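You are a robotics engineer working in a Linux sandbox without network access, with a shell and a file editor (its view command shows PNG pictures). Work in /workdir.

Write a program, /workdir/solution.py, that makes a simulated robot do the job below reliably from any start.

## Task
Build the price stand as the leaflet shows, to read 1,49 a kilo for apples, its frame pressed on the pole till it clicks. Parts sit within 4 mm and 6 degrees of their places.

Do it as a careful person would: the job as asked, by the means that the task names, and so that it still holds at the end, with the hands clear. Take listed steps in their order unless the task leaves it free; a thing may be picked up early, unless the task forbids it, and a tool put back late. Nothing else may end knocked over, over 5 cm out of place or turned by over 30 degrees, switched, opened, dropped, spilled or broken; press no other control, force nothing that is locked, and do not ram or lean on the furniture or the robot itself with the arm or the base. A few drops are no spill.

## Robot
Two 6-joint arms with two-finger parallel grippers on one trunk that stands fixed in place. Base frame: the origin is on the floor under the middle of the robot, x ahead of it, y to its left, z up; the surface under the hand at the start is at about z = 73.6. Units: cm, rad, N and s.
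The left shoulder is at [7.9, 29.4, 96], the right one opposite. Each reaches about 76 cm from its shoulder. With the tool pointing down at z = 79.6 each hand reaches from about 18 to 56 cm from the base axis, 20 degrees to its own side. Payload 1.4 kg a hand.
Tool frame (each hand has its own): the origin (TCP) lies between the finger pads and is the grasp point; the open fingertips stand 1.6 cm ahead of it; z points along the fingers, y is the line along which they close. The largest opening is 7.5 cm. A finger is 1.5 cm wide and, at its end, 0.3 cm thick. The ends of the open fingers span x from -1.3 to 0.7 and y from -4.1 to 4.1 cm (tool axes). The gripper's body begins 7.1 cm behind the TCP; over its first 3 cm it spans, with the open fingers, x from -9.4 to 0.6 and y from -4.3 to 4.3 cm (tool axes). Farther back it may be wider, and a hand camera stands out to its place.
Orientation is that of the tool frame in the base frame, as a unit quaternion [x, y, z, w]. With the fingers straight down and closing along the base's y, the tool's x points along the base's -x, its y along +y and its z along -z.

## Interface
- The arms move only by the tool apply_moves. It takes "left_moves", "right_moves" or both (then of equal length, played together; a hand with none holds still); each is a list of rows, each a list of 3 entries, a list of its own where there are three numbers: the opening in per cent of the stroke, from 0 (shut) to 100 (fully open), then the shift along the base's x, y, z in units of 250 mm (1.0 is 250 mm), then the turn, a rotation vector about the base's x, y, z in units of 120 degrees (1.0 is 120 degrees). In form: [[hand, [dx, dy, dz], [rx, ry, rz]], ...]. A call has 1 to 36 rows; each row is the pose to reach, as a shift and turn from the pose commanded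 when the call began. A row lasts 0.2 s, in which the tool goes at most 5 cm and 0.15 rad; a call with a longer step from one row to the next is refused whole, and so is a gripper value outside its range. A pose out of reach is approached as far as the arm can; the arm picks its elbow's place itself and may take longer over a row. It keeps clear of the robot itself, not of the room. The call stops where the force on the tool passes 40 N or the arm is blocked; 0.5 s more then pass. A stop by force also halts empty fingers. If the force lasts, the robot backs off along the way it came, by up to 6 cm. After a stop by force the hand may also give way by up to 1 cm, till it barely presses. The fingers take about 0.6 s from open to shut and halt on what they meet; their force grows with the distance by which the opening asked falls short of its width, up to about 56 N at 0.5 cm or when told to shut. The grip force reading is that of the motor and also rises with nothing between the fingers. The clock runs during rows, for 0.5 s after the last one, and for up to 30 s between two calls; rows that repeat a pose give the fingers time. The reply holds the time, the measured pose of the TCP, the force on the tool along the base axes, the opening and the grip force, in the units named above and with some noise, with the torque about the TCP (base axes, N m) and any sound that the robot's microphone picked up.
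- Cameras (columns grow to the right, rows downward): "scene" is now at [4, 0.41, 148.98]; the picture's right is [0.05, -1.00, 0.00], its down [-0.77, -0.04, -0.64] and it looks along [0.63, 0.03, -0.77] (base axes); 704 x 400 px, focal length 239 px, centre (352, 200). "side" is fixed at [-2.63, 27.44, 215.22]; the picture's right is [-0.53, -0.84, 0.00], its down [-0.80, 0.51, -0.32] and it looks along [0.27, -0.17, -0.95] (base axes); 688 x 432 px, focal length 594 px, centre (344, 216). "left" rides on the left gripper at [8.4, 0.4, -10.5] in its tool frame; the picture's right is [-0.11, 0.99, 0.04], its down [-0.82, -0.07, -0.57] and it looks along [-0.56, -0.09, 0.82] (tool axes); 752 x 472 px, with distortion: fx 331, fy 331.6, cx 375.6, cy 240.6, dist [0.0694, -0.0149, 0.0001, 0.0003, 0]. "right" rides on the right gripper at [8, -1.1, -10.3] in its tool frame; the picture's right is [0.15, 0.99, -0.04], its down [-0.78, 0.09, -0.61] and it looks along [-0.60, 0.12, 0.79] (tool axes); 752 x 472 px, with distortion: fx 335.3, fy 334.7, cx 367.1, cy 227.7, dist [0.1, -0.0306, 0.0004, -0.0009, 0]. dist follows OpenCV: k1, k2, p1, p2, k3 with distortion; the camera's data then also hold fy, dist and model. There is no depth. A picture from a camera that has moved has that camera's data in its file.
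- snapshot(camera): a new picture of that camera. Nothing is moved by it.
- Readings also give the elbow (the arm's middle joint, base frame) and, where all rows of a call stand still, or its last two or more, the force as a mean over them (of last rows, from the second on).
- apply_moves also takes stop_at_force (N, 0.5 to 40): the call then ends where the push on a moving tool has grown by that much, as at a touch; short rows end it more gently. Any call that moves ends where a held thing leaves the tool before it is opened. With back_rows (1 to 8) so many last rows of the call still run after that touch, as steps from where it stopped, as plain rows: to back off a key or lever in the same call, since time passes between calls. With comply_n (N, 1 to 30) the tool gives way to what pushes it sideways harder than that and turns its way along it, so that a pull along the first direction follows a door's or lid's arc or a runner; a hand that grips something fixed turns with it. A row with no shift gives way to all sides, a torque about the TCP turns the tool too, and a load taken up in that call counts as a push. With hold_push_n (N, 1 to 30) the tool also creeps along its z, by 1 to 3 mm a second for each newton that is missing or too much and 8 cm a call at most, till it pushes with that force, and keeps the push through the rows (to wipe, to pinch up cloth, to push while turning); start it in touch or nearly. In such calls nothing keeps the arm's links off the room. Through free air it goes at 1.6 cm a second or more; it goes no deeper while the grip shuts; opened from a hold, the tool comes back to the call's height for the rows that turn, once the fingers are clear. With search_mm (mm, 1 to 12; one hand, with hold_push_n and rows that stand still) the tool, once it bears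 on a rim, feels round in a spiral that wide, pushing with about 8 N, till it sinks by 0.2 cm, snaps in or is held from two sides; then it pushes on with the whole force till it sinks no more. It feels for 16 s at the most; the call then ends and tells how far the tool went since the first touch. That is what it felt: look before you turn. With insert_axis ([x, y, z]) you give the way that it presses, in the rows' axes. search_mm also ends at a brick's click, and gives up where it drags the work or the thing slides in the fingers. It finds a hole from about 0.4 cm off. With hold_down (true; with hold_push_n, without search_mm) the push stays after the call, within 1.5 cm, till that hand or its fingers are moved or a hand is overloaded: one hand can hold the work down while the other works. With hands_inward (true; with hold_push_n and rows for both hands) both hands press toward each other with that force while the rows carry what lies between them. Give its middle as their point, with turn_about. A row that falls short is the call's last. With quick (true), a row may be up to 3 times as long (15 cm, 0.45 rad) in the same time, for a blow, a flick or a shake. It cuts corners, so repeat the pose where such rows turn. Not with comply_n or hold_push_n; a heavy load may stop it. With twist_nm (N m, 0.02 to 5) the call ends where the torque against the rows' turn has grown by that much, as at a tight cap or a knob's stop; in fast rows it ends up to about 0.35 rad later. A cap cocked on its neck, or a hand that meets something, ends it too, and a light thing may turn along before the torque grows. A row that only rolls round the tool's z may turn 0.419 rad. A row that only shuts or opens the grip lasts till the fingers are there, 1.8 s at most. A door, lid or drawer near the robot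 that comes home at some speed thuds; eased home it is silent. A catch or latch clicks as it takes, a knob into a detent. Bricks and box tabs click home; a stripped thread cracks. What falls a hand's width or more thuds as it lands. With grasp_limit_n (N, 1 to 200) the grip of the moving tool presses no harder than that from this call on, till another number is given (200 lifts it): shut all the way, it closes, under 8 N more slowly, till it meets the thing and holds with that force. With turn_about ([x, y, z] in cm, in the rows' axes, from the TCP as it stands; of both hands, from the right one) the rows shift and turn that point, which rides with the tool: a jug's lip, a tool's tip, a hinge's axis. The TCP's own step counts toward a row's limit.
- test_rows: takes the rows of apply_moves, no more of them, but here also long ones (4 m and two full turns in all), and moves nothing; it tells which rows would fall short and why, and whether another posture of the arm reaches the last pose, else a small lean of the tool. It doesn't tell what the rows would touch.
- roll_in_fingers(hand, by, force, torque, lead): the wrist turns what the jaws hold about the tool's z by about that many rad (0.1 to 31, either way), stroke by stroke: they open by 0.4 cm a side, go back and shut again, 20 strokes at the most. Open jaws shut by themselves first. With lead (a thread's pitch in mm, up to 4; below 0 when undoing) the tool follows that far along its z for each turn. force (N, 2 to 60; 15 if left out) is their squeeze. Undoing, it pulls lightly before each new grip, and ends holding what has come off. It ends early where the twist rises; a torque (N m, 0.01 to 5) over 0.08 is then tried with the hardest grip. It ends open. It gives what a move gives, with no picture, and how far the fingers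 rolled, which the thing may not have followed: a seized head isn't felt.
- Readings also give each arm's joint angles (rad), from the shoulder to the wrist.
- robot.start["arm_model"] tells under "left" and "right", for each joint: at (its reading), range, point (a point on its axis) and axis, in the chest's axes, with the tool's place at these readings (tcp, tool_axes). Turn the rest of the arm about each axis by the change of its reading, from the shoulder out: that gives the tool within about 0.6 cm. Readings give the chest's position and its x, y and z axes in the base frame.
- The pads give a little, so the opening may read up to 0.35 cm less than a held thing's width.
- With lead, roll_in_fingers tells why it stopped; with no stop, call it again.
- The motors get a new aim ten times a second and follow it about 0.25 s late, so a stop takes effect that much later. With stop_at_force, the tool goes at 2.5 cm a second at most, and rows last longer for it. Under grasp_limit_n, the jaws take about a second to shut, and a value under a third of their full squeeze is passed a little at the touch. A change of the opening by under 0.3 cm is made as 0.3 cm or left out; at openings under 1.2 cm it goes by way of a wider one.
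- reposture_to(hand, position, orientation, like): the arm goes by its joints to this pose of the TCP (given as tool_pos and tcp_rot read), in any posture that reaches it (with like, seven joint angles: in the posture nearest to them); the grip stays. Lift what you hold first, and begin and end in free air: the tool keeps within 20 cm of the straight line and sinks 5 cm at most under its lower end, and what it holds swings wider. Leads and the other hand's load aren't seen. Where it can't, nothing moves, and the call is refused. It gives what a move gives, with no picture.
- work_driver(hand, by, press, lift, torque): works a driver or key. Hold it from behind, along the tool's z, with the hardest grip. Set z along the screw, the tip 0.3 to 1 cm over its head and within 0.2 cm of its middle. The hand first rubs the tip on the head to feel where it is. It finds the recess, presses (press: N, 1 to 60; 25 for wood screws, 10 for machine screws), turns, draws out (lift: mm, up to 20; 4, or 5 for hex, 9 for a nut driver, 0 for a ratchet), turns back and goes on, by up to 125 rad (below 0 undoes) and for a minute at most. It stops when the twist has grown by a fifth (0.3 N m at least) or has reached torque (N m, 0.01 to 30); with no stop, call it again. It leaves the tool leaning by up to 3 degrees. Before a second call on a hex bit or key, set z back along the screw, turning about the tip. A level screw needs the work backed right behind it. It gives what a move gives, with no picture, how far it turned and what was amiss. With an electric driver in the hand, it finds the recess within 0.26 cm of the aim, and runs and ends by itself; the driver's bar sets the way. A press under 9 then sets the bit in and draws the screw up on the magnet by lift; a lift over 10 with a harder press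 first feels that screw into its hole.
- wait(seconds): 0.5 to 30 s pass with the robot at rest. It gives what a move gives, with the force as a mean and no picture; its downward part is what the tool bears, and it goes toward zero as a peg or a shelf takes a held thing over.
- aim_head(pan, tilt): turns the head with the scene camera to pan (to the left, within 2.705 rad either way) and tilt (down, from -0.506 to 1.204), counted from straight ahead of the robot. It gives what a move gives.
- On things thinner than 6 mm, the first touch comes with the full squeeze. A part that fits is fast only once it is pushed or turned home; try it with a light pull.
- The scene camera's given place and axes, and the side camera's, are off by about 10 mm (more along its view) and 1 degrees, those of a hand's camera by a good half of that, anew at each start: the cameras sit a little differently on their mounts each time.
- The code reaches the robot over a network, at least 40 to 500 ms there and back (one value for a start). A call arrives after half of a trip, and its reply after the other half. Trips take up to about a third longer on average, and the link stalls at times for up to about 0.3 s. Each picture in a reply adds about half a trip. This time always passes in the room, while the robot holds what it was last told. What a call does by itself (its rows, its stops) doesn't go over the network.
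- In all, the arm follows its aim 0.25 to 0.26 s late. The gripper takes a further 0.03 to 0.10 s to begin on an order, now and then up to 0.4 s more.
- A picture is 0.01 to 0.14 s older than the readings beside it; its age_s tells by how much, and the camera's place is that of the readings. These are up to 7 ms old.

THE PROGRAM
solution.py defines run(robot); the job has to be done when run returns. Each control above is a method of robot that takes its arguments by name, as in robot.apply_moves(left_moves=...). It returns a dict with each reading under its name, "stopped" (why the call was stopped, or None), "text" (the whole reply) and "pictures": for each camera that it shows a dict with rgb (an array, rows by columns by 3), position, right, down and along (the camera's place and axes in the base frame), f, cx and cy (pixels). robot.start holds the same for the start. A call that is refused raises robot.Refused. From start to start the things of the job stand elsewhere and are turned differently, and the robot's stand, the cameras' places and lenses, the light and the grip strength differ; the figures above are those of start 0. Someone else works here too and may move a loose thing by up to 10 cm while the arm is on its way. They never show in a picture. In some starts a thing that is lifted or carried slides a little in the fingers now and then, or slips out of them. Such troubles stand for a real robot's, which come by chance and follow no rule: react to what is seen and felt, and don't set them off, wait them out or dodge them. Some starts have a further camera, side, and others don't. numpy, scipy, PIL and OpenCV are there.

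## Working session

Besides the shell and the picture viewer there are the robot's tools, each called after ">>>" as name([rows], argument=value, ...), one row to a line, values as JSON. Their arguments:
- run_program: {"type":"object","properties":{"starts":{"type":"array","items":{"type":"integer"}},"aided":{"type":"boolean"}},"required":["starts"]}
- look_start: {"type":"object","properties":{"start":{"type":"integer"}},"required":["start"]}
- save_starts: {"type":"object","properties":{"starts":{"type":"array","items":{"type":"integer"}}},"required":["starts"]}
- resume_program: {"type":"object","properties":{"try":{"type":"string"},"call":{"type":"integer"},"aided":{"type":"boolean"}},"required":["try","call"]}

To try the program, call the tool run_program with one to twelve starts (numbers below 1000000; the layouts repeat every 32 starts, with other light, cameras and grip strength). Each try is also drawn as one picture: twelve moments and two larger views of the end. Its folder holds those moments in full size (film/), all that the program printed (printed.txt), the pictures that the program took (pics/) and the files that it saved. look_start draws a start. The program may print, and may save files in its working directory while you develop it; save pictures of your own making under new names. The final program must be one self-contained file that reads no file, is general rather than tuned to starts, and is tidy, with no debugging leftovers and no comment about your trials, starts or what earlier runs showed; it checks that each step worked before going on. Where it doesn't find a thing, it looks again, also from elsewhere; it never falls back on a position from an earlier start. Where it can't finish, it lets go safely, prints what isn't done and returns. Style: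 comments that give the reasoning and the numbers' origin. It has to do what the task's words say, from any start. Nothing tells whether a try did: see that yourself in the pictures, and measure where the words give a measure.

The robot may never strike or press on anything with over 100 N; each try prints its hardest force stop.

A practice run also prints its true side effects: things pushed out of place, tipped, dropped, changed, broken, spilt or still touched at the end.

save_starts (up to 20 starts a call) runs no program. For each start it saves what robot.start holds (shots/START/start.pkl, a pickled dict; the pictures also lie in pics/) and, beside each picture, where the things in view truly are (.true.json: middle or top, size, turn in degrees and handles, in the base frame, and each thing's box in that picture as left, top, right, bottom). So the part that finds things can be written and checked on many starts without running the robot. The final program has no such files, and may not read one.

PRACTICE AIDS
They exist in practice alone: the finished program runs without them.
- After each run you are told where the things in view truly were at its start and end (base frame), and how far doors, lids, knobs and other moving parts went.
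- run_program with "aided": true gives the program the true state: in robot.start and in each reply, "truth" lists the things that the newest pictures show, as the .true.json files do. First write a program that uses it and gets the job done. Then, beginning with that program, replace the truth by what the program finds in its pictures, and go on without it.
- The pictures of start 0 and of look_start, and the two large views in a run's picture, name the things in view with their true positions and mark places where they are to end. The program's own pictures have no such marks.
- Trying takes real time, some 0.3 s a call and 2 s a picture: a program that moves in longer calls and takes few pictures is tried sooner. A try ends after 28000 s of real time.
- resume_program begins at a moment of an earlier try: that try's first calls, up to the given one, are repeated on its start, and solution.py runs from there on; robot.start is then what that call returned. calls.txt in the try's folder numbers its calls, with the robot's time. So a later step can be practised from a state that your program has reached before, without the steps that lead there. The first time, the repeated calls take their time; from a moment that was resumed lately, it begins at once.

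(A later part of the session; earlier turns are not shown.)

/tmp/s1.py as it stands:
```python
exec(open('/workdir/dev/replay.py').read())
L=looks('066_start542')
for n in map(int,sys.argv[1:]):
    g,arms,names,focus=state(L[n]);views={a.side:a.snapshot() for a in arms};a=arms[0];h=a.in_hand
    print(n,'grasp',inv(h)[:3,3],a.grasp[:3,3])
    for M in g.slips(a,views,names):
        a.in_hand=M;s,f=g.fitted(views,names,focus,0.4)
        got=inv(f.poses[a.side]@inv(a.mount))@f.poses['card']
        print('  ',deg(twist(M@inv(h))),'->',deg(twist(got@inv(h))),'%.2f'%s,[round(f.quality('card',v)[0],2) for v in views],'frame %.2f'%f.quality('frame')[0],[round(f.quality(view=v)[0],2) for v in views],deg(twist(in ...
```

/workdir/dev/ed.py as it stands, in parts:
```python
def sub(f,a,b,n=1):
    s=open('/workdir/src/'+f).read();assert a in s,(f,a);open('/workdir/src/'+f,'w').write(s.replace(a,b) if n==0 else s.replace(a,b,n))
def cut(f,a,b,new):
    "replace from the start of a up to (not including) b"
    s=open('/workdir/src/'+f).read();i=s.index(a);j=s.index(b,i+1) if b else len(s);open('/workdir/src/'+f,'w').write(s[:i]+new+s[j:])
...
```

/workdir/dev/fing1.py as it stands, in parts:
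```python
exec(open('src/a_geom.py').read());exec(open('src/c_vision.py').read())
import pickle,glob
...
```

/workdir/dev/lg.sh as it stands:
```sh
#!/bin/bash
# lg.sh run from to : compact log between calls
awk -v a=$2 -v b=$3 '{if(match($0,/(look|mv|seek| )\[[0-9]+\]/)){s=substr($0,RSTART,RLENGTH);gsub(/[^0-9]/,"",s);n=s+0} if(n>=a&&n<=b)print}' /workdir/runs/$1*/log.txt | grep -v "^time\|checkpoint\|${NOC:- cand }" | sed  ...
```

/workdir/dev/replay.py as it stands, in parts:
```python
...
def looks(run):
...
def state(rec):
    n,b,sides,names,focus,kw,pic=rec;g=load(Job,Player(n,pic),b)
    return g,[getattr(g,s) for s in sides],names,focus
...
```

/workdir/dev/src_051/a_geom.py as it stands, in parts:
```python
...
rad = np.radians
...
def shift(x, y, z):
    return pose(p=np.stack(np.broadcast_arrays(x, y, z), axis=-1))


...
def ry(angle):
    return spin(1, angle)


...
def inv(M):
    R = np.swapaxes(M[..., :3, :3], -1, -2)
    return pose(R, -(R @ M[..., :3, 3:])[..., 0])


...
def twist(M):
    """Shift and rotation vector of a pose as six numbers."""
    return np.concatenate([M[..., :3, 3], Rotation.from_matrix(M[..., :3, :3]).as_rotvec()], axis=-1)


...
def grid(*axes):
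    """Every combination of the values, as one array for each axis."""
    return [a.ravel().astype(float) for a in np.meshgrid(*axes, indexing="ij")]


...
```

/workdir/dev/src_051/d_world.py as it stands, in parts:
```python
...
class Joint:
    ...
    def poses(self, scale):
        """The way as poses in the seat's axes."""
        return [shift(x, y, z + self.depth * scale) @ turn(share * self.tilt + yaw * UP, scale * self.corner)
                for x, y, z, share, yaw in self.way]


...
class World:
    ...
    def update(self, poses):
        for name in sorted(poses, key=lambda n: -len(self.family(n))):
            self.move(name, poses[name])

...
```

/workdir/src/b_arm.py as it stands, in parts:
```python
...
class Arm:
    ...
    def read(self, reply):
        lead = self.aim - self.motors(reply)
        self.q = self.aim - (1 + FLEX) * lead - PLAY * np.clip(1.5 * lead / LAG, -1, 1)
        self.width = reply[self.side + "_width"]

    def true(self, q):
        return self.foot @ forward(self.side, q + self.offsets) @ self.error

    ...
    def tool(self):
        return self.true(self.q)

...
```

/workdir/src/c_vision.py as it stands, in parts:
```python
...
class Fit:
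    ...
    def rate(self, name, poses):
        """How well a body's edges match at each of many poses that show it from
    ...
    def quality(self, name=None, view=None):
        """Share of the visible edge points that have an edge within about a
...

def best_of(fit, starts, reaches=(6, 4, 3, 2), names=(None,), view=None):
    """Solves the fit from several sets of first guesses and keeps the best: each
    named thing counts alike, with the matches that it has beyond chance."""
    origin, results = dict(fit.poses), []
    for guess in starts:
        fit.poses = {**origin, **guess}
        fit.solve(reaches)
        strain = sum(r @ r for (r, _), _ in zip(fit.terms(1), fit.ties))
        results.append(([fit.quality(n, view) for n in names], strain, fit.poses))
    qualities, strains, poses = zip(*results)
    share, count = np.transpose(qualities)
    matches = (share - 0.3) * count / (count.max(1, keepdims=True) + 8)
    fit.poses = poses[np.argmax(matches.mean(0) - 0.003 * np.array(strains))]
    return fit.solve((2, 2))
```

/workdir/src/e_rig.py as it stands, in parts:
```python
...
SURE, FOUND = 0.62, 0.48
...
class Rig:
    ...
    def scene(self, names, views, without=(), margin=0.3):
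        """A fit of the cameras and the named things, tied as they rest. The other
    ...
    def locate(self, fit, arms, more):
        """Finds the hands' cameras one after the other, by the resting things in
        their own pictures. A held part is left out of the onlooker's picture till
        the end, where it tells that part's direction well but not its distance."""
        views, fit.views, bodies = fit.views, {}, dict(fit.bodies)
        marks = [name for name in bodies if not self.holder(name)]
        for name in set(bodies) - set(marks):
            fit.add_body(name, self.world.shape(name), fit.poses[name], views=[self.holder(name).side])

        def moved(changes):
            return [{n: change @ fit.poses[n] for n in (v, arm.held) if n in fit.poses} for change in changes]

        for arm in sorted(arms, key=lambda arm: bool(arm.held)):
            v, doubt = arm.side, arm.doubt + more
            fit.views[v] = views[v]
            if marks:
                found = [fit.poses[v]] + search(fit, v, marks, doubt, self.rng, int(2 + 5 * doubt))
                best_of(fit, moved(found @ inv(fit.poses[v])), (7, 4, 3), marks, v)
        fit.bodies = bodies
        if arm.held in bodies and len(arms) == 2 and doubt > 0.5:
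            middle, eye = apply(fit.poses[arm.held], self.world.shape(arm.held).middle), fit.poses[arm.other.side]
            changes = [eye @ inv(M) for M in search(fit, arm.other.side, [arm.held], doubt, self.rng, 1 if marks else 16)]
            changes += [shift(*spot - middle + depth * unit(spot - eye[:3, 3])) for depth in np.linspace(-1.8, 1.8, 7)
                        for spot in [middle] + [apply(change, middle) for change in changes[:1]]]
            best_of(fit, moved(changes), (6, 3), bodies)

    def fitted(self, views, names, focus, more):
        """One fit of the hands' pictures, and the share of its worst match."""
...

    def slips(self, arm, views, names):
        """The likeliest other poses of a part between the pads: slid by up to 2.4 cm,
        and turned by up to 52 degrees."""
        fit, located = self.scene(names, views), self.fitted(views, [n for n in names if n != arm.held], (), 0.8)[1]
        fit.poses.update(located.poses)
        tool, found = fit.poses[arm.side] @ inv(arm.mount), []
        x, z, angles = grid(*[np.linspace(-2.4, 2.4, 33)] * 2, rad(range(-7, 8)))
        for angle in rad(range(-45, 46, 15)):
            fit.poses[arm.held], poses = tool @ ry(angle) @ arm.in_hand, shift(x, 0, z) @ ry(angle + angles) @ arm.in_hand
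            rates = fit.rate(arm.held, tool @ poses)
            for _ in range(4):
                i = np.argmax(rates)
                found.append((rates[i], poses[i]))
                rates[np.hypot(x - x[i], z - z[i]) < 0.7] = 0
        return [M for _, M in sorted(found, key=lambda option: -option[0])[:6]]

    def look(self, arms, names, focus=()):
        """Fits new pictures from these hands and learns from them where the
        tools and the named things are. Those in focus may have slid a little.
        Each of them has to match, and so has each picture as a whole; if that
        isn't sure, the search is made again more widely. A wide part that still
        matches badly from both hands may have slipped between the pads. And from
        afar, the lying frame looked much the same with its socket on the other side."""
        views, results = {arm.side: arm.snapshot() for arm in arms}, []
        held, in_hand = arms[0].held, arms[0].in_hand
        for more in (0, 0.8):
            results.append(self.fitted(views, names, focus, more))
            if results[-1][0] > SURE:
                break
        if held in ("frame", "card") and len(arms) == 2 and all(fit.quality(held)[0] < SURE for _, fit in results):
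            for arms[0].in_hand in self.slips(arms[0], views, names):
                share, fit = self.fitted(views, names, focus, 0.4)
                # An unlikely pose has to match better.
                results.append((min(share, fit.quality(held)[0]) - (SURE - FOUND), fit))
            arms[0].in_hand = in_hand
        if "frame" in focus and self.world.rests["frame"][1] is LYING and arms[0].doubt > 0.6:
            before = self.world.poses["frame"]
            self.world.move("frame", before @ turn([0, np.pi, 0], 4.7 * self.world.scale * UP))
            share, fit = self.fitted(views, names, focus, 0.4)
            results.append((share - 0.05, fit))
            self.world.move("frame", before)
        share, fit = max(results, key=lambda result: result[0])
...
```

View /workdir/pics/m.png

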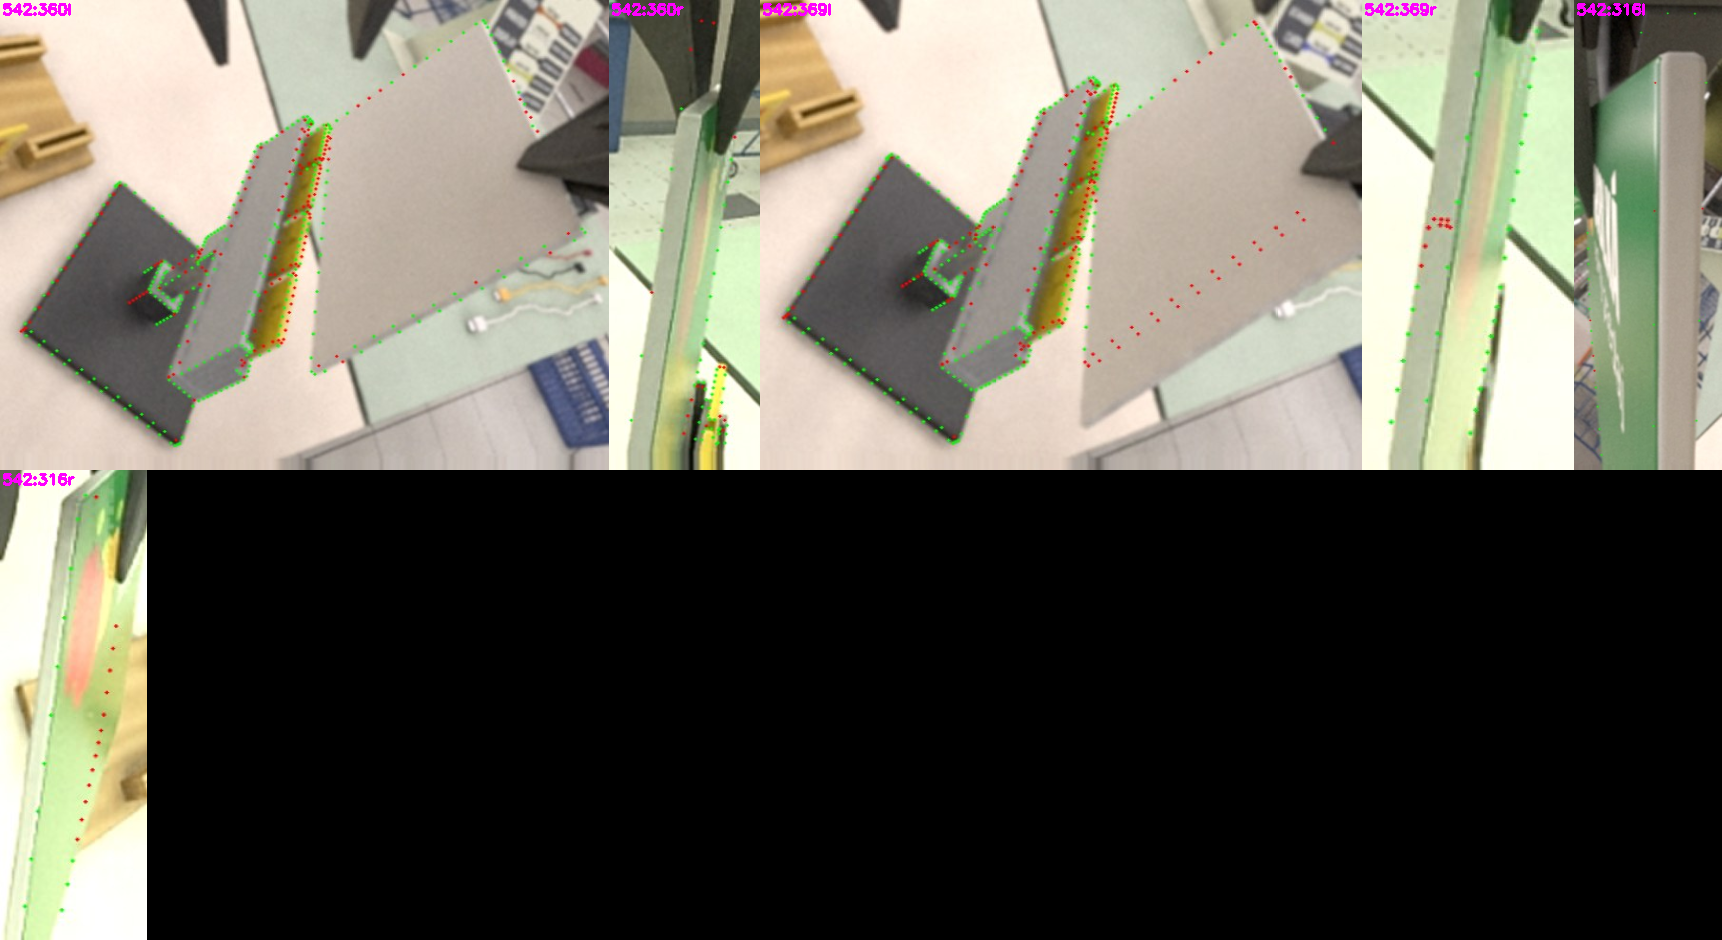

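```bash
cd /workdir && cat dev/raw.py dev/hand2.py; python3 - <<'E'
import cv2,numpy as np
rows=[]
for n in (313,330,340):
    rows.append(np.hstack([cv2.resize(cv2.imread(f'/workdir/runs/066_start542/k{n}{s}.jpg'),(800,502),interpolation=cv2.INTER_AREA) for s in 'rl']))
cv2.imwrite('/workdir/pics/m.png',np.vstack(rows))
E
```

```text
# raw.py height run/start:call ... : raw pictures at looks, with the state
exec(open('/workdir/dev/replay.py').read())
h=int(sys.argv[1]);ims=[]
for a in sys.argv[2:]:
    run,n=a.split(':');r,s=run.split('/');L=looks(f'{r}_start{s}');rec=L[int(n)];g,arms,names,focus=state(rec)
    for k,arm in enumerate(arms):
        im=cv2.imread(rec[-1][rec[0]+k+1])[...,::-1];im=cv2.resize(im,None,fx=h/472,fy=h/472,interpolation=cv2.INTER_AREA).copy()
        cv2.putText(im,f'{s}:{n}{arm.side[0]}',(2,14),0,.5,(255,0,255),2);ims.append(im)
        if focus: M=inv(g.place(focus[0]))@arm.tool;print(a,arm.side,'held',arm.held,'w %.2f'%arm.width,'tool in part',M[:3,3],'z',M[:3,2],'y',M[:3,1],'part mid',g.world.middle(focus[0])-[0,0,g.world.table],'scale %.3f'%g.world.scale,'mount',deg(twist(inv(arm.given_mount)@arm.mount)))
sheet(ims,'/workdir/pics/m.png',1800)
exec(open('/workdir/dev/replay.py').read())
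_search=search
def searchA(fit,v,names,doubt,rng,best): return _search(fit,v,names,doubt,rng,best)
def searchB(fit,v,names,doubt,rng,best): return sum((_search(fit,v,names,doubt,rng,best) for _ in range(4)),[])
def searchC(fit,v,names,doubt,rng,best):
    view,camera=fit.views[v],fit.poses[v]
    hits=_search(fit,v,names,doubt,rng,40)
    if not hits: return []
    P,T,W=[],[],[]
    for n in names:
        _,local,_,_,w,i=fit.visible(v,n);P.append(local);W.append(w);T.append(fit.bodies[n][0].tangents[i]@(inv(camera)@fit.place(n))[:3,:3].T)
    P,T,W=map(np.concatenate,(P,T,W));e=len(P)//150+1;P,T,W=P[::e],T[::e],W[::e];mid=P.mean(0)
    Ms=inv(np.array(hits))@camera
    for s in (1,0.8,0.6,0.4,0.3):
        x=s*rng.normal(size=(len(Ms),150,6))*rng.uniform(0,1,(len(Ms),150,1))*np.r_[0.15,0.15,0.4,0.02,0.02,0.02];x[:,0]=0
        tr=Ms[:,None]@shift(*mid)@pose(Rotation.from_rotvec(x[...,3:].reshape(-1,3)).as_matrix().reshape(len(Ms),-1,3,3),x[...,:3])@shift(*-mid)
        sc=view.support(tr,P,T)@W/W.sum();Ms=tr[np.arange(len(Ms)),sc.argmax(1)]
    return [camera@inv(M) for M in Ms[np.argsort(-sc.max(1))[:best]]]
for c in sys.argv[2:]:
    r,n=c.split(':');L=looks(r.replace('/','_start'));rec=L[int(n)]
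    g,arms,names,focus=state(rec)
    views={a.side:a.snapshot() for a in arms};a=arms[0];name=names[0];T0=inv(g.place(name))@a.tool
    rel=lambda fit:(inv(fit.poses[name])@fit.poses[a.side]@inv(a.mount)-T0)[:3,3]
    for k in sys.argv[1]:
        search=globals()['search'+k];out=[];t=time.time()
        for more in (0,0,0,0.8,0.8,0.8):
            s,fit=g.fitted(views,names,focus,more);out+=['%.2f'%fit.quality(name,a.side)[0],np.round(rel(fit),1)]
        print(c,k,*out,'%.1fs'%((time.time()-t)/6),flush=True)
```

View /workdir/pics/m.png

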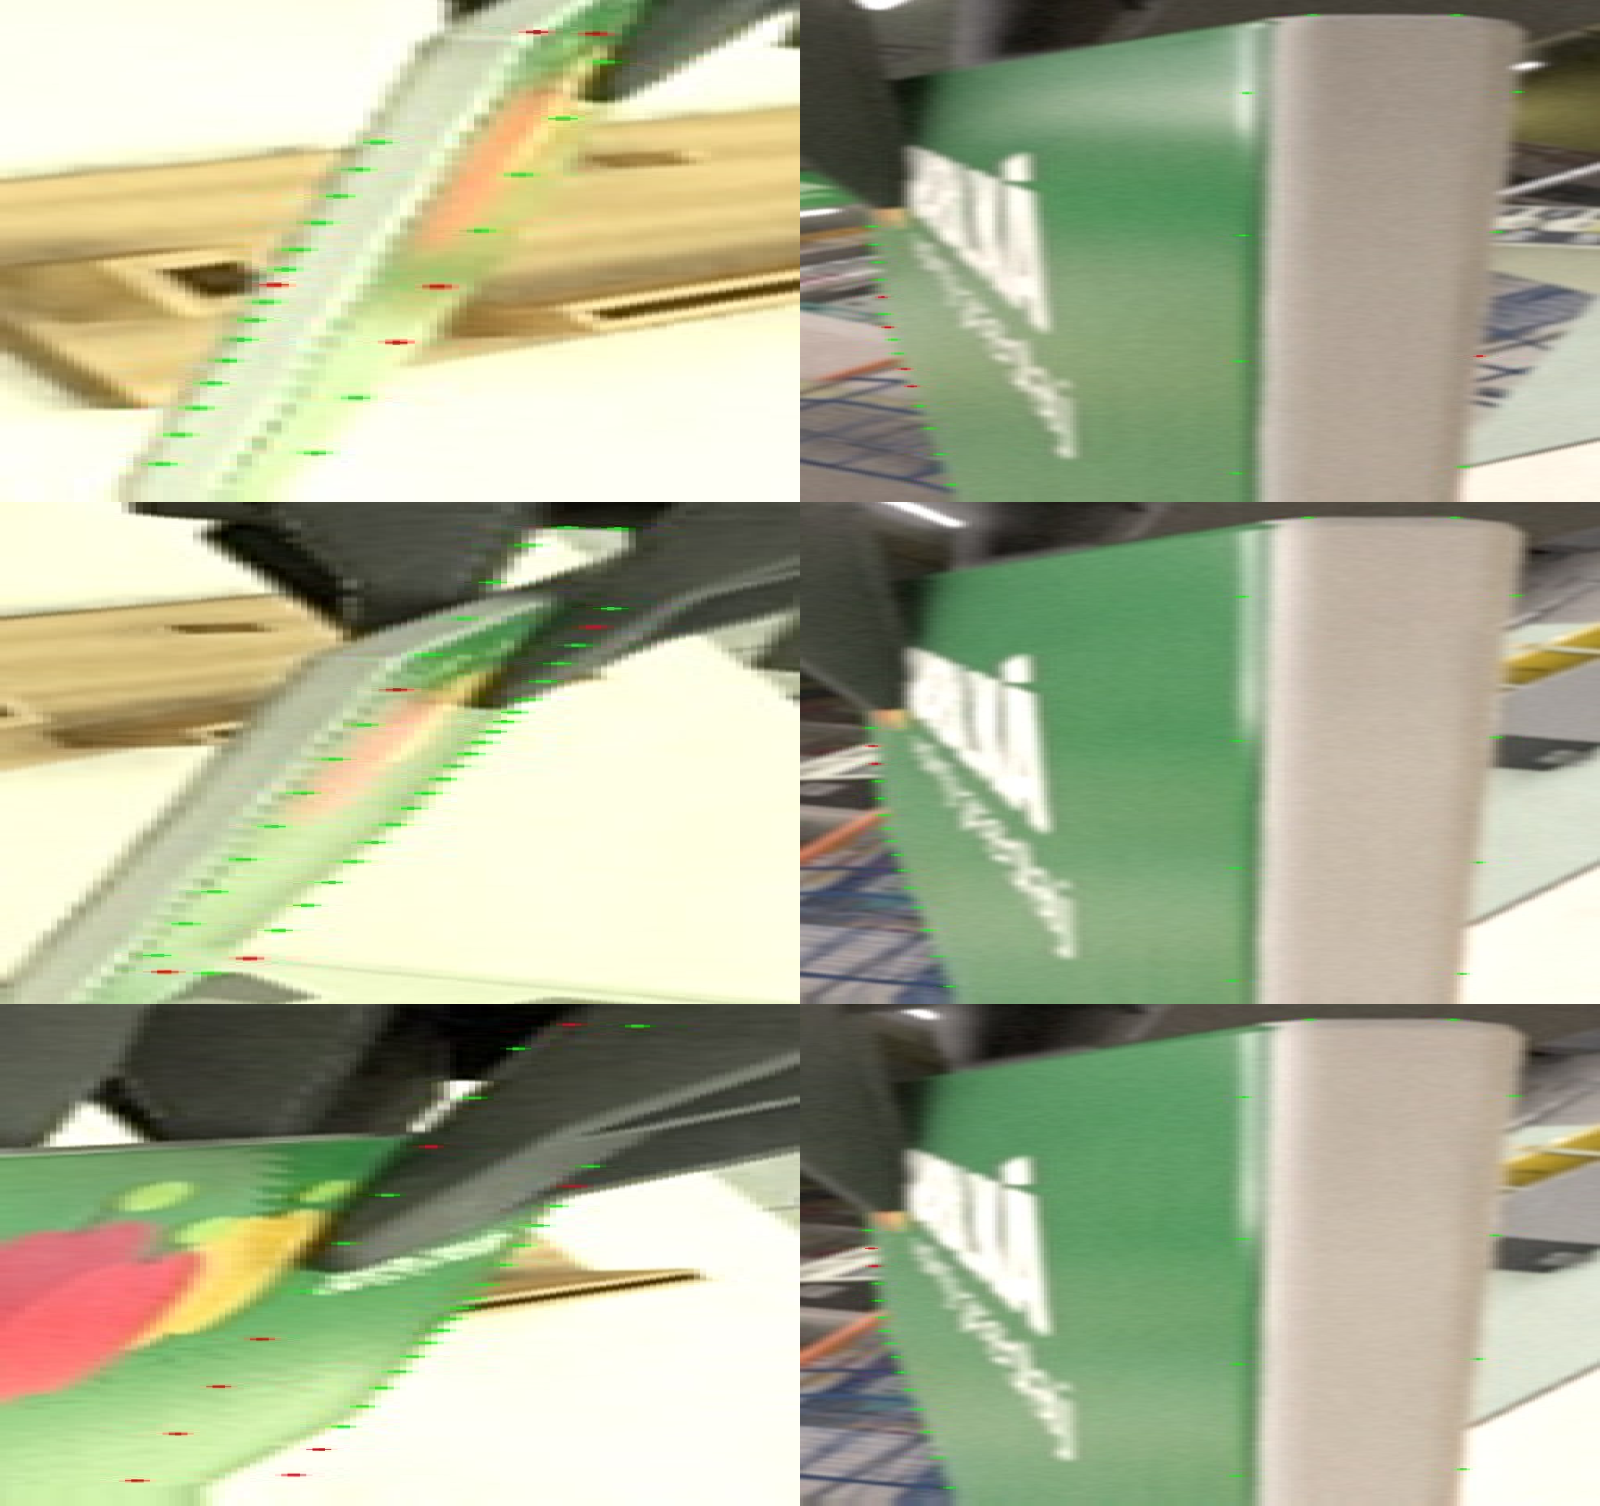

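```bash
cd /workdir && cat > dev/cardho.py <<'E'
# card handovers: correction by the first look against the error found later
exec(open('/workdir/dev/replay.py').read())
for d in sorted(sum((glob.glob(f'/workdir/runs/{r}_*') for r in sys.argv[1:]),[])):
    run=d.split('/')[-1]
    try: L=looks(run)
    except Exception: continue
    ns=sorted(L);first=None
    for k,n in enumerate(ns[:-1]):
        rec=L[n]
        if rec[3]==['card'] and len(rec[2])==2:
            g,arms,_,_=state(rec)
            if arms[0].doubt>0.5:
                g2=state(L[ns[k+1]])[0];a,b=arms;a2,b2=getattr(g2,a.side),getattr(g2,b.side)
                c0=inv(b.tool@b.in_hand)@a.tool;c1=inv(b2.true(b.q)@b2.in_hand)@a2.true(a.q)
                first=n;print(run,n,'doubt %.2f %.2f'%(a.doubt,b.doubt),'taker in card: look moved',(c1-c0)[:3,3],np.degrees(twist(c1@inv(c0))[3:]).round(1))
        elif first and 'card' in rec[4] and len(rec[2])==2:
            g,arms,_,_=state(rec);a=arms[0];g2=state(L[ns[min(k+2,len(ns)-1)]])[0];a2=getattr(g2,a.side)
            if a2.held=='card': print('      ',n,'later moved',(inv(a2.in_hand)-inv(a.in_hand))[:3,3],np.degrees(twist(inv(a2.in_hand)@a.in_hand)[3:]).round(1))
            first=None
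E
python3 dev/cardho.py 044 046 049 051 066 | sed -E 's/ +/ /g'; grep -c "S\[[^]]*,[^]]*,[^]]*,[^]]*," runs/0{44,46,49,51,66}*/log.txt | grep -v ":0"
```

```text
044_start394 278 doubt 1.00 1.00 taker in card: look moved [-0.29 0.21 -0.25] [ 1.4 -0.4 -0.4]
 304 later moved [-0.77 -0.16 0.69] [ 0.5 -21.5 -2. ]
044_start399 263 doubt 1.00 1.00 taker in card: look moved [ 0. -0.1 -0.12] [0.1 0.1 0.9]
044_start399 288 doubt 1.00 1.00 taker in card: look moved [-0.35 -0. -0.11] [-0.2 2. -0.7]
044_start399 310 doubt 1.00 1.00 taker in card: look moved [0.11 0.07 0.08] [-0.7 -0.4 -0.7]
 329 later moved [ 0.03 -0.01 0.17] [ 0.2 -0.6 -0.1]
044_start401 252 doubt 1.00 1.00 taker in card: look moved [ 0.36 -0.38 -0.05] [ 0.4 -0.5 -0.2]
044_start401 268 doubt 1.00 1.00 taker in card: look moved [-0.39 -0.04 -0.09] [-0.3 -0.8 0.1]
 285 later moved [-0.07 -0. 0.05] [ 0.1 0.1 -0.1]
044_start404 275 doubt 1.00 1.00 taker in card: look moved [ 0.34 -0.06 0.09] [-1.1 0.7 0.9]
 295 later moved [-0.11 -0.03 0.3 ] [-0.1 -4.5 -0.1]
044_start409 282 doubt 1.00 1.00 taker in card: look moved [-0.45 0.13 -0.08] [1.7 0.5 0.3]
044_start409 303 doubt 1.00 0.94 taker in card: look moved [ 0.16 -0.08 0.13] [ 1.6 -1. 0.5]
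 326 later moved [ 0. 0.01 -0.02] [-0.1 0.3 0. ]
046_start426 347 doubt 1.00 1.00 taker in card: look moved [ 0.04 0.33 -0.41] [ 1.2 -0.3 0.7]
 367 later moved [0.07 0.01 0.13] [-0. 0.1 0. ]
046_start431 267 doubt 1.00 1.00 taker in card: look moved [ 0.28 -0.13 -0.48] [ 0.8 -3. 0.4]
 286 later moved [ 0.16 -0.03 0.77] [-1. 7.5 -0.2]
046_start436 281 doubt 1.00 1.00 taker in card: look moved [0.02 0.39 0.19] [-0.5 -1. -0.5]
 301 later moved [-0.01 0. 0.14] [-0. -3.3 -0. ]
049_start471 348 doubt 1.00 1.00 taker in card: look moved [0.32 0.46 0. ] [ 0.9 -0.2 -0.5]
049_start471 375 doubt 1.00 1.00 taker in card: look moved [ 0.17 -0.1 0.15] [0.4 1.6 2. ]
 400 later moved [ 0.08 -0.01 0. ] [ 0. -0. 0.2]
051_start490 287 doubt 1.00 1.00 taker in card: look moved [ 0.15 -0.29 -0.48] [ 1.8 -1. -1.2]
 309 later moved [-0.03 0. 0.16] [ 0.1 -1.1 -0. ]
051_start497 291 doubt 1.00 1.00 taker in card: look moved [-0.1 0.22 0.4 ] [ 0.2 0. -0.1]
 312 later moved [ 0.05 0. -0.37] [-0.1 1.1 0.2]
051_start500 287 doubt 1.00 1.00 taker in card: look moved [-0.22 0.11 1.64] [1.1 3.4 0.9]
 311 later moved [ 0.19 0.01 -1.23] [ 0.3 -2.5 0.1]
051_start505 329 doubt 1.00 1.00 taker in card: look moved [-0.12 0.51 -0.24] [-1.1 -0.6 1.3]
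 351 later moved [-0.05 -0.01 0.11] [ 0.1 -0.5 0.1]
051_start510 410 doubt 1.00 1.00 taker in card: look moved [-0.45 -0.07 -0.81] [ 0.9 -0.1 0.4]
 433 later moved [0.01 0. 0.2 ] [-0.1 1.3 0.1]
066_start519 276 doubt 1.00 1.00 taker in card: look moved [0.12 0.09 0.1 ] [0.6 0.2 1.3]
066_start519 289 doubt 1.00 1.00 taker in card: look moved [-0.2 0.18 -0.38] [ 0.9 -0.6 -0.1]
066_start519 293 doubt 1.00 0.20 taker in card: look moved [ 0.03 -0.07 -0.07] [ 0. -0.7 0.1]
066_start519 297 doubt 1.00 0.20 taker in card: look moved [ 0.11 -0.05 -0.16] [-1.1 -2.3 0.3]
 324 later moved [-0.26 0. 0.42] [-0.1 2. -0.1]
066_start524 283 doubt 1.00 1.00 taker in card: look moved [-0.17 -0.3 -0.16] [-0.8 -1.7 -0.9]
066_start524 302 doubt 1.00 0.92 taker in card: look moved [ 0.94 0.26 -0.59] [0.5 2.8 1.4]
 323 later moved [0.01 0.01 0.01] [-0.2 0.3 0.1]
066_start529 466 doubt 1.00 1.00 taker in card: look moved [ 0. 0.25 -0.58] [-0.1 -0.7 0.9]
 487 later moved [-0.04 -0.01 0.04] [0.1 0. 0.1]
066_start529 517 doubt 1.00 1.00 taker in card: look moved [-0.1 -0.3 0.5] [-1.1 -0.4 0.1]
066_start529 541 doubt 1.00 1.00 taker in card: look moved [-0.08 1.32 -0.8 ] [ 1.6 -3.2 -0.4]
066_start529 552 doubt 0.54 0.20 taker in card: look moved [-0. -0.99 0.26] [-1.4 0.3 0.3]
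066_start529 566 doubt 1.00 1.00 taker in card: look moved [-0.21 0.01 -0.16] [0.2 0.3 0.3]
 592 later moved [-0.04 0. 0.03] [ 0. -0.5 0.1]
066_start542 313 doubt 1.00 1.00 taker in card: look moved [0.04 0.83 0.08] [ 0.1 -0.5 -3. ]
066_start542 330 doubt 1.00 1.00 taker in card: look moved [-2.44 0.75 -2.27] [0.5 6.2 0.2]
 360 later moved [0. 0. 0.] [0. 0. 0.]
runs/046_start416/log.txt:2
runs/046_start417/log.txt:1
runs/046_start418/log.txt:4
runs/046_start419/log.txt:1
runs/046_start420/log.txt:2
runs/046_start421/log.txt:1
runs/046_start424/log.txt:14
runs/046_start425/log.txt:2
runs/046_start426/log.txt:3
runs/046_start431/log.txt:7
runs/046_start433/log.txt:15
runs/046_start436/log.txt:1
runs/049_start469/log.txt:18
runs/051_start486/log.txt:7
runs/066_start542/log.txt:8
```

```bash
cd /workdir && cp -r src dev/src_066 && python3 - <<'E'
exec(open('/workdir/dev/ed.py').read())
sub('c_vision.py','names=(None,), view=None):\n    """Solves the fit from several sets of first guesses and keeps the best: each\n    named thing counts alike, with the matches that it has beyond chance."""',
 'names=(None,), view=None, trust=0.003):\n    """Solves the fit from several sets of first guesses and keeps the best: each\n    named thing counts alike, with the matches that it has beyond chance. The strain\n    on the ties counts against that, by `trust`."""')
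sub('c_vision.py','0.003 * np.array(strains)','trust * np.array(strains)')
sub('e_rig.py','            best_of(fit, moved(changes), (6, 3), bodies)\n',
 '            # Two hands on the card both see it edge-on, and then the readings are the better guide.\n            best_of(fit, moved(changes), (6, 3), bodies, trust=0.012 if list(bodies) == ["card"] else 0.003)\n')
cut('e_rig.py','    def slips(self','    def look(self','''    def slips(self, arm, views, names):
        """The likeliest other poses of a part between the pads: slid by up to 3.6 cm,
        and turned by up to 52 degrees. The card's only show to the onlooker."""
        fit, located = self.scene(names, views), self.fitted(views, [n for n in names if n != arm.held], (), 0.8)[1]
        fit.poses.update(located.poses)
        fit.views = {v: view for v, view in views.items() if (v, arm.held) != (arm.side, "card")}
        tool, found = fit.poses[arm.side] @ inv(arm.mount), []
        x, z, angles = grid(*[np.linspace(-3.6, 3.6, 49)] * 2, rad(range(-7, 8)))
        for angle in rad(range(-45, 46, 15)):
            fit.poses[arm.held], poses = tool @ ry(angle) @ arm.in_hand, shift(x, 0, z) @ ry(angle + angles) @ arm.in_hand
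            rates = fit.rate(arm.held, tool @ poses)
            for _ in range(4):
                i = np.argmax(rates)
                found.append((rates[i], poses[i]))
                rates[np.hypot(x - x[i], z - z[i]) < 0.7] = 0
        return [M for _, M in sorted(found, key=lambda option: -option[0])[:6]]

''')
sub('e_rig.py','min(share, fit.quality(held)[0]) - (SURE - FOUND)','min(share, fit.quality(held)[0] - (SURE - FOUND))')
E
sed -i 's/g.slips(a,views,names):/g.slips(a,views,names)[:4]:/' /tmp/s1.py
(python3 /tmp/s1.py 360 378 396 > /tmp/1.txt 2>&1 & (python3 /tmp/s1.py 369 387; python3 dev/hand2.py A 066/542:330 066/542:313 051/500:287 066/524:302) > /tmp/2.txt 2>&1; wait); cat /tmp/1.txt /tmp/2.txt | sed -E 's/np.float64//g; s/ +/ /g'
```

```text
360 grasp [-8.43 0.03 10.47] [-8.16 0. 10.57]
 [ 3.6 0. -0.15 -0. 6. 0. ] -> [ 3.6 0.02 -0.2 -0.27 5.51 1.18] 0.60 [(0.68), (0.61)] frame 0.64 [(0.75), (0.6)] [ 0.19 0.02 -0.08 0.11 -0.53 -0.07]
 [ 3.45 0. -0.15 -0. 8. 0. ] -> [ 3.55 0.04 -0.08 -0.27 5.59 1.25] 0.60 [(0.66), (0.61)] frame 0.64 [(0.75), (0.6)] [ 0.2 0.01 -0.19 0.08 -0.53 -0.11]
 [ -2.1 0. -3. 0. -28. -0. ] -> [ -2.06 0.03 -2.96 -0.74 -26.64 1.42] 0.35 [(0.49), (0.19)] frame 0.63 [(0.66), (0.56)] [ 0.08 -0.04 -0.02 -0.05 -0.25 0.39]
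 [ 1.05 0. -2.4 -0. 6. 0. ] -> [ 1.13 0.02 -2.39 -0.21 5.27 1.13] 0.51 [(0.66), (0.43)] frame 0.64 [(0.72), (0.57)] [ 0.12 -0.07 0. -0.12 -0.36 -0.06]
378 grasp [-8.43 0.03 10.47] [-8.16 0. 10.57]
 [ 3.6 0. 0. -0. 5. 0. ] -> [ 3.65 0.01 -0.14 0.33 5.55 0.94] 0.64 [(0.88), (0.67)] frame 0.67 [(0.84), (0.64)] [ 0.14 -0.02 -0.1 0.04 -0.69 0.15]
 [ -0.6 0. -3.6 0. -35. -0. ] -> [ -0.55 0.01 -3.63 -0.92 -34.21 1.39] 0.42 [(0.44), (0.33)] frame 0.57 [(0.42), (0.57)] [ 0.16 0.81 -0.24 1.83 -0.13 2.17]
 [ -0.45 0. -2.85 0. -37. -0. ] -> [ -0.36 0.03 -2.96 -0.83 -39.63 1.1 ] 0.39 [(0.39), (0.29)] frame 0.62 [(0.48), (0.57)] [-0.15 0.99 -0.56 2.9 0.24 -0.57]
 [ -0.45 0. -2.55 0. -39. -0. ] -> [ -0.55 0.03 -2.59 -0.82 -36.41 1.04] 0.38 [(0.49), (0.23)] frame 0.58 [(0.47), (0.57)] [-0.25 0.89 -0.53 2.09 0.33 1.7 ]
396 grasp [-8.43 0.03 10.47] [-8.16 0. 10.57]
 [ 3.6 0. -0.6 -0. 7. 0. ] -> [ 3.64 -0.01 -0.46 0.09 6.73 0.92] 0.65 [(0.9), (0.66)] frame 0.66 [(0.85), (0.65)] [ 0.16 0. 0.05 -0.08 -1.82 0.38]
 [ 3.45 0. -0.75 -0. 8. 0. ] -> [ 3.52 -0.01 -0.52 0.08 6.17 0.94] 0.65 [(0.88), (0.66)] frame 0.66 [(0.83), (0.65)] [ 0.28 0.01 0.15 -0.06 -1.18 0.4 ]
 [ -3.6 0. -2.4 0. -37. -0. ] -> [ -3.6 0.03 -2.56 -0.58 -39.26 1.18] 0.43 [(0.24), (0.37)] frame 0.58 [(0.43), (0.61)] [-0.17 0.8 -0.32 2.25 -0.12 -0.68]
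 [ -3.6 0. -3.15 0. -35. -0. ] -> [ -3.53 0.02 -3.18 -0.36 -37.34 1.37] 0.41 [(0.22), (0.37)] frame 0.58 [(0.41), (0.61)] [-0.03 0.84 0.15 2.39 -0.8 -0.59]
369 grasp [-8.43 0.03 10.47] [-8.16 0. 10.57]
 [ 3.6 0. 0. -0. 6. 0. ] -> [ 3.63 0.03 -0.1 0.03 5.53 1.13] 0.65 [(0.82), (0.67)] frame 0.68 [(0.8), (0.65)] [ 0.1 -0.02 -0.14 -0.11 -0.47 0.51]
 [ 3.3 0. -0.15 -0. 8. 0. ] -> [ 3.47 0.03 -0.12 0.06 5.89 1.12] 0.65 [(0.84), (0.67)] frame 0.68 [(0.81), (0.65)] [ 0.21 -0.03 -0.12 -0.15 -0.78 0.51]
 [ 2.25 0. 1.8 -0. 5. 0. ] -> [ 2.05 -0.05 2. -0.17 4.85 0.42] 0.48 [(0.72), (0.35)] frame 0.63 [(0.58), (0.6)] [-0.03 0.01 0.09 0.82 0.56 0.45]
 [ 3.15 0. 0.6 -0. 6. 0. ] -> [3.45 0.07 0.33 0.11 6.35 1.25] 0.63 [(0.8), (0.58)] frame 0.68 [(0.79), (0.64)] [ 0.15 -0.26 -0.21 -0.69 -0.58 0.43]
387 grasp [-8.43 0.03 10.47] [-8.16 0. 10.57]
 [ 3.6 0. -0.3 -0. 7. 0. ] -> [ 3.69 0. -0.21 0.64 5.67 0.97] 0.62 [(0.85), (0.66)] frame 0.67 [(0.84), (0.62)] [ 0.12 0.05 -0.08 -0.2 -0.41 0.42]
 [ 3.45 0. -0.3 -0. 8. 0. ] -> [ 3.64 0.01 -0.15 0.61 6.57 1.04] 0.62 [(0.83), (0.59)] frame 0.65 [(0.77), (0.62)] [ 0.28 -0.13 0.28 0.06 -1.76 -0.29]
 [ -0.75 0. -3.6 0. -33. -0. ] -> [ -0.71 0.04 -3.56 -0.38 -31.45 1.37] 0.34 [(0.42), (0.32)] frame 0.53 [(0.34), (0.56)] [ 0.01 0.65 -0.03 0.96 -0.87 2.73]
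 [ -2.1 0. -3.6 0. -32. -0. ] -> [ -1.89 0.03 -3.65 -0.45 -34.43 1.4 ] 0.32 [(0.35), (0.33)] frame 0.51 [(0.32), (0.59)] [ 0. 0.89 -0.01 1.33 -1.09 0.12]
066/542:330 A 0.76 [0.2 0.5 0.3] 0.88 [0. 0.4 0.2] 0.90 [-0.1 0.3 0.1] 0.66 [-0. 1. 0.] 0.82 [0.2 0.5 0.3] 0.79 [0.1 0.5 0.1] 0.7s
066/542:313 A 0.72 [0. 0.8 0.1] 0.60 [-0. 0.6 0.3] 0.71 [0.2 0.8 0.4] 0.68 [0.1 0.8 0.1] 0.66 [-0.2 0.8 0. ] 0.68 [0.2 0.8 0.3] 0.7s
051/500:287 A 0.79 [-0.2 0.1 -0.4] 0.79 [-0.2 0.1 -0.4] 0.78 [-0.2 0.1 -0.4] 0.77 [-0.2 0.1 -0.4] 0.78 [-0.2 0.1 -0.4] 0.79 [-0.2 0.1 -0.4] 0.8s
066/524:302 A 0.77 [ 0.9 0.3 -0.6] 0.78 [ 0.9 0.3 -0.6] 0.80 [ 1.1 0.2 -0.8] 0.78 [ 0.9 0.3 -0.6] 0.78 [ 0.9 0.3 -0.6] 0.78 [ 0.9 0.3 -0.6] 0.8s
```

```bash
cd /workdir && dev/lg.sh 066_start529 148 166 250; grep -n "def room" -A22 src/d_world.py; grep -n "TRUNK\|BODY\b\|ROBOT" src/d_world.py | head; grep -l "meet the robot" runs/0[3-6]*/log.txt | tr '\n' ' '
```

```text
 mv[148] r grip 0.0 miss [-0.1 0.0 -0.0] F [-2.1, 0.1, 1.2] w0.31
 mv[150] r trace 4.0 miss [-0.0 -0.1 -0.0] F [0.5, 0.7, -1.8]
 look[151] r S[0.7] one:0.8 rack:0.7 nine:0.0 seven:0.4 kilo:0.0 six:0.5 four:0.7 dr[0. -0.0 0.0 -0.3 0.1 0.0] d_tile one[-0.0 -0. 0.0 0.0 0.2 0.1]
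 mv[152] r travel 24.1 miss [0.0 -0.0 0.2] F [2.2, 1.1, 1.1]
 mv[154] l travel 72.8 miss [0.0 0.0 0.2] F [0.4, -0.9, 1.6]
 look[156] r+l S[0.7] foot:0.66/0.9 pole:0.70/0.3 frame:0.75/0.6 one:0.85/0.8 dr[0.3 -0.1 0.2 -0.9 0.1 0.1] dl[0.1 0.2 0.0 -0.6 -0.0 0.3] d_tile one[-0.3 -0.0 -0.3 0.9 0.1 -0.2] d_frame[0.1 0.0 -0. -0.1 0.1 -0.5]
off [0.3 -0.8 6.9 3.0 -12.0 -2.1]
 [157] apply_moves: NOTE ["right hand out of reach, approached as far as the arm can: row 3 (row 3: the arm would meet the robot's body; short by 0.6 cm and 0.017 rad)"]
 mv[159] r trace 2.3 miss [-0.4 -0.4 1.7] F [0.1, 0.1, 0.0]
 look[161] r+l S[0.6] foot:0.67/0.9 pole:0.70/0.3 frame:0.74/0.6 one:0.80/0.7 dr[-0.0 -0.0 -0.0 0.3 -0.0 0.2] dl[0.0 0.0 -0.0 -0.1 -0.1 -0.0] d_tile one[0.0 -0.0 0.0 -0.1 0.0 -0.2] d_frame[-0.0 0.0 -0.0 0.0 -0.1 0.2]
off [0.4 -0.8 6.6 2.8 -11.9 -2.9]
 [162] apply_moves: NOTE ["right hand out of reach, approached as far as the arm can: row 2 (row 2: the arm would meet the robot's body; short by 2.0 cm and 0.017 rad)"]
 mv[164] r settle 1.9 miss [-0.3 -0.5 1.7] F [0.0, 0.6, -0.5] w0.31
 [165] apply_moves: NOTE ["right hand out of reach, approached as far as the arm can: row 2 (row 2: the arm would meet the robot's body; short by 2.0 cm and 0.017 rad)"]
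196:    def room(self, balls, without=(), only=None):
197-        """The least gap between the balls and the things, for each set of balls."""
198-        names = [n for n in only or self.poses if n not in without]
199-        boxes = [(self.poses[n], box) for n in names for box in self.hull(n)]
200-        gap = np.full(balls.shape[:-1], 9.0)
201-        if only is None:
202-            boxes += [(np.eye(4), np.array(box)) for box in TRUNK]
203-            gap = np.minimum(gap, balls[..., 2] - balls[..., 3] - self.table)
204-        points, radii, gap = balls[..., :3].reshape(-1, 3), balls[..., 3].ravel(), gap.ravel()
205-        for M, box in boxes:
206-            beyond = np.abs(apply(inv(M @ shift(*(box[0::2] + box[1::2]) / 2)), points)) - (box[1::2] - box[0::2]) / 2
207-            outside = np.maximum(beyond, 0)
208-            gap = np.minimum(gap, np.sqrt(np.einsum("ij,ij->i", outside, outside)) - radii)
209-        return gap.reshape(balls.shape[:-1]).min(-1)
210-
211-
212-def gap_between(a, b):
213-    """The least gap between two sets of balls."""
214-    squares = (np.sum(a[..., :3] ** 2, -1)[..., :, None] + np.sum(b[..., :3] ** 2, -1)[..., None, :]
215-               - 2 * a[..., :3] @ np.swapaxes(b[..., :3], -1, -2))
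216-    return (np.sqrt(np.maximum(squares, 0)) - a[..., :, None, 3] - b[..., None, :, 3]).min((-1, -2))
217-
218-
54:TRUNK = [[-12, 16.7, -45, 45, 60, 89.5], [-9, 3, -5, 5, 89, 160], [2, 10, 26, 34, 89, 97], [2, 10, -34, -26, 89, 97]]
202:            boxes += [(np.eye(4), np.array(box)) for box in TRUNK]
runs/033_start7/log.txt runs/033_start8/log.txt runs/046_start424/log.txt runs/066_start529/log.txt 
```

```bash
cd /workdir && dev/lg.sh 066_start512 296 330 260 | sed -E 's/(foot|pole|nine|one|kilo|four):[0-9./]+ //g'
```

```text
 mv[297] l trace 4.4 miss [-0.0 0.0 0.2] F [0.3, 1.0, 0.5]
 look[299] l+r S[0.6] frame:0.64/0.1 card:0.75/0.8 dl[0.1 0.0 0.0 0.1 -0.0 0.2] dr[0. 0. 0.0 0.0 0.1 -0.0] d_card[-0.0 0.0 -0.1 -0.0 -0.4 -0.0] d_frame[0.2 -0.1 0.0 -0.2 1.3 -0.
off [-0.4 0.3 1.8 0.3 -2.1 -0.0]
try 2 [-0.4 0.3 -2.5]
 mv[300] l trace 6.0 miss [0.0 -0.0 0.2] F [-3.7, 2.7, -2.5]
 look[302] l+r S[0.6, 0.6] frame:0.60/0.0 card:0.81/0.7 dl[-0.0 0.0 -0.0 0.0 0.1 -0.3] dr[0. -0. -0.0 -0.0 -0.0 0.0] d_card[-0.1 -0.0 0.1 -0.2 0.6 0.0] d_frame[-0.2 0.0 -0.0 0.1
off [-0.0 0.3 8.2 -0. -0.7 0.2]
 mv[303] l trace 2.0 miss [-0.0 0.0 0.1] F [-1.7, 4.1, -3.2]
 look[305] l+r S[0.62, 0.6] frame:0.63/0.1 card:0.83/0.7 dl[-0.0 -0.0 0.0 -0. -0.0 0.0] dr[-0.0 -0.0 -0.0 -0.0 -0.0 0.0] d_card[0.1 -0.0 -0.0 0.0 -0.3 0.0] d_frame[-0.0 0.0 -0. 
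off [-0.5 0.1 7. 0.1 4.1 -0.3]
 mv[306] l settle 0.2 miss [-0.1 0.1 -0.3] F [1.1, -1.5, 0.6] w0.30
 mv[307] l settle 0.3 miss [-0.0 0.0 -0.2] F [0.4, 1.4, -2.3] w0.30
 mv[308] l settle 0.2 miss [0.2 -0.1 0.4] F [-1.3, 2.2, -1.5] w0.30
 mv[309] l settle 0.5 miss [0.0 -0.0 0.1] F [1.2, -1.1, 0.3] w0.30
 mv[310] l settle 0.2 miss [-0.0 0.0 -0.1] F [1.2, -1.1, -0.1] w0.30
 mv[313] l trace 4.2 miss [-0.0 0.1 0.2] F [0.3, 0.0, 1.2]
 look[315] l+r S[0.6] frame:0.64/0.1 card:0.76/0.8 dl[0.0 0.0 0.0 -0.0 -0.1 0.3] dr[0. 0. 0.0 0.0 0.1 -0.0] d_card[0.0 0.0 -0.1 0.1 -0.4 -0.1] d_frame[0.2 -0.0 0.0 -0.4 1.4 0.1]
off [-0.4 0.3 2. 0.4 -1.9 -0.0]
try 2 [-0.4 0.3 -2.4]
 mv[316] l trace 5.9 miss [-0.0 0.0 0.0] F [-2.5, 2.7, -2.7]
 look[318] l+r S[0.6] frame:0.62/0.0 card:0.83/0.7 dl[-0.0 0.0 -0.0 -0. 0.1 -0.4] dr[0. 0. -0.0 0. -0.0 0.0] d_card[-0.1 -0.0 0.1 -0.2 0.6 0.1] d_frame[-0.1 0.0 -0.0 0.5 -1.4 -0
off [-0.1 0.3 8.0 -0.1 -0.4 0.2]
 mv[319] l trace 1.9 miss [0.0 0.0 0.0] F [-3.0, 2.3, -0.8]
 look[321] l+r S[0.61, 0.6] frame:0.62/0.0 card:0.83/0.8 dl[0.0 -0.0 0.0 -0.0 0.0 0.0] dr[-0.0 -0. -0.0 -0.0 -0.0 0.0] d_card[0.0 -0.0 -0.0 0.1 -0.0 0.0] d_frame[-0.0 0.0 0. -0.
off [-0.6 0.2 6.8 0.3 4.4 -0.0]
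 mv[322] l settle 0.1 miss [-0.0 -0.0 0.1] F [-3.0, 3.1, -3.1] w0.30
 mv[325] l trace 4.5 miss [-0.0 0.1 0.1] F [1.0, 0.5, 1.0]
 look[327] l+r S[0.6] frame:0.62/0.1 card:0.76/0.8 dl[0.0 0.0 0.0 0.2 -0.1 0.2] dr[0. 0. 0.0 0.0 0.0 -0.0] d_card[0.0 0.0 -0.1 -0.0 -0.4 -0.1] d_frame[0.2 -0.0 0. -0.2 1.4 -0.0]
off [-0.4 0.3 1.9 0.2 -1.9 0.0]
try 2 [-0.4 0.3 -2.4]
 mv[328] l trace 6.0 miss [0.0 0.0 0.0] F [-3.2, 3.2, -2.9]
Trouble with the card: the card doesn't go in
===== card
 mv[330] r travel 36.2 miss [0.0 -0. 0.0] F [-0.2, 0.8, 2.0]
```

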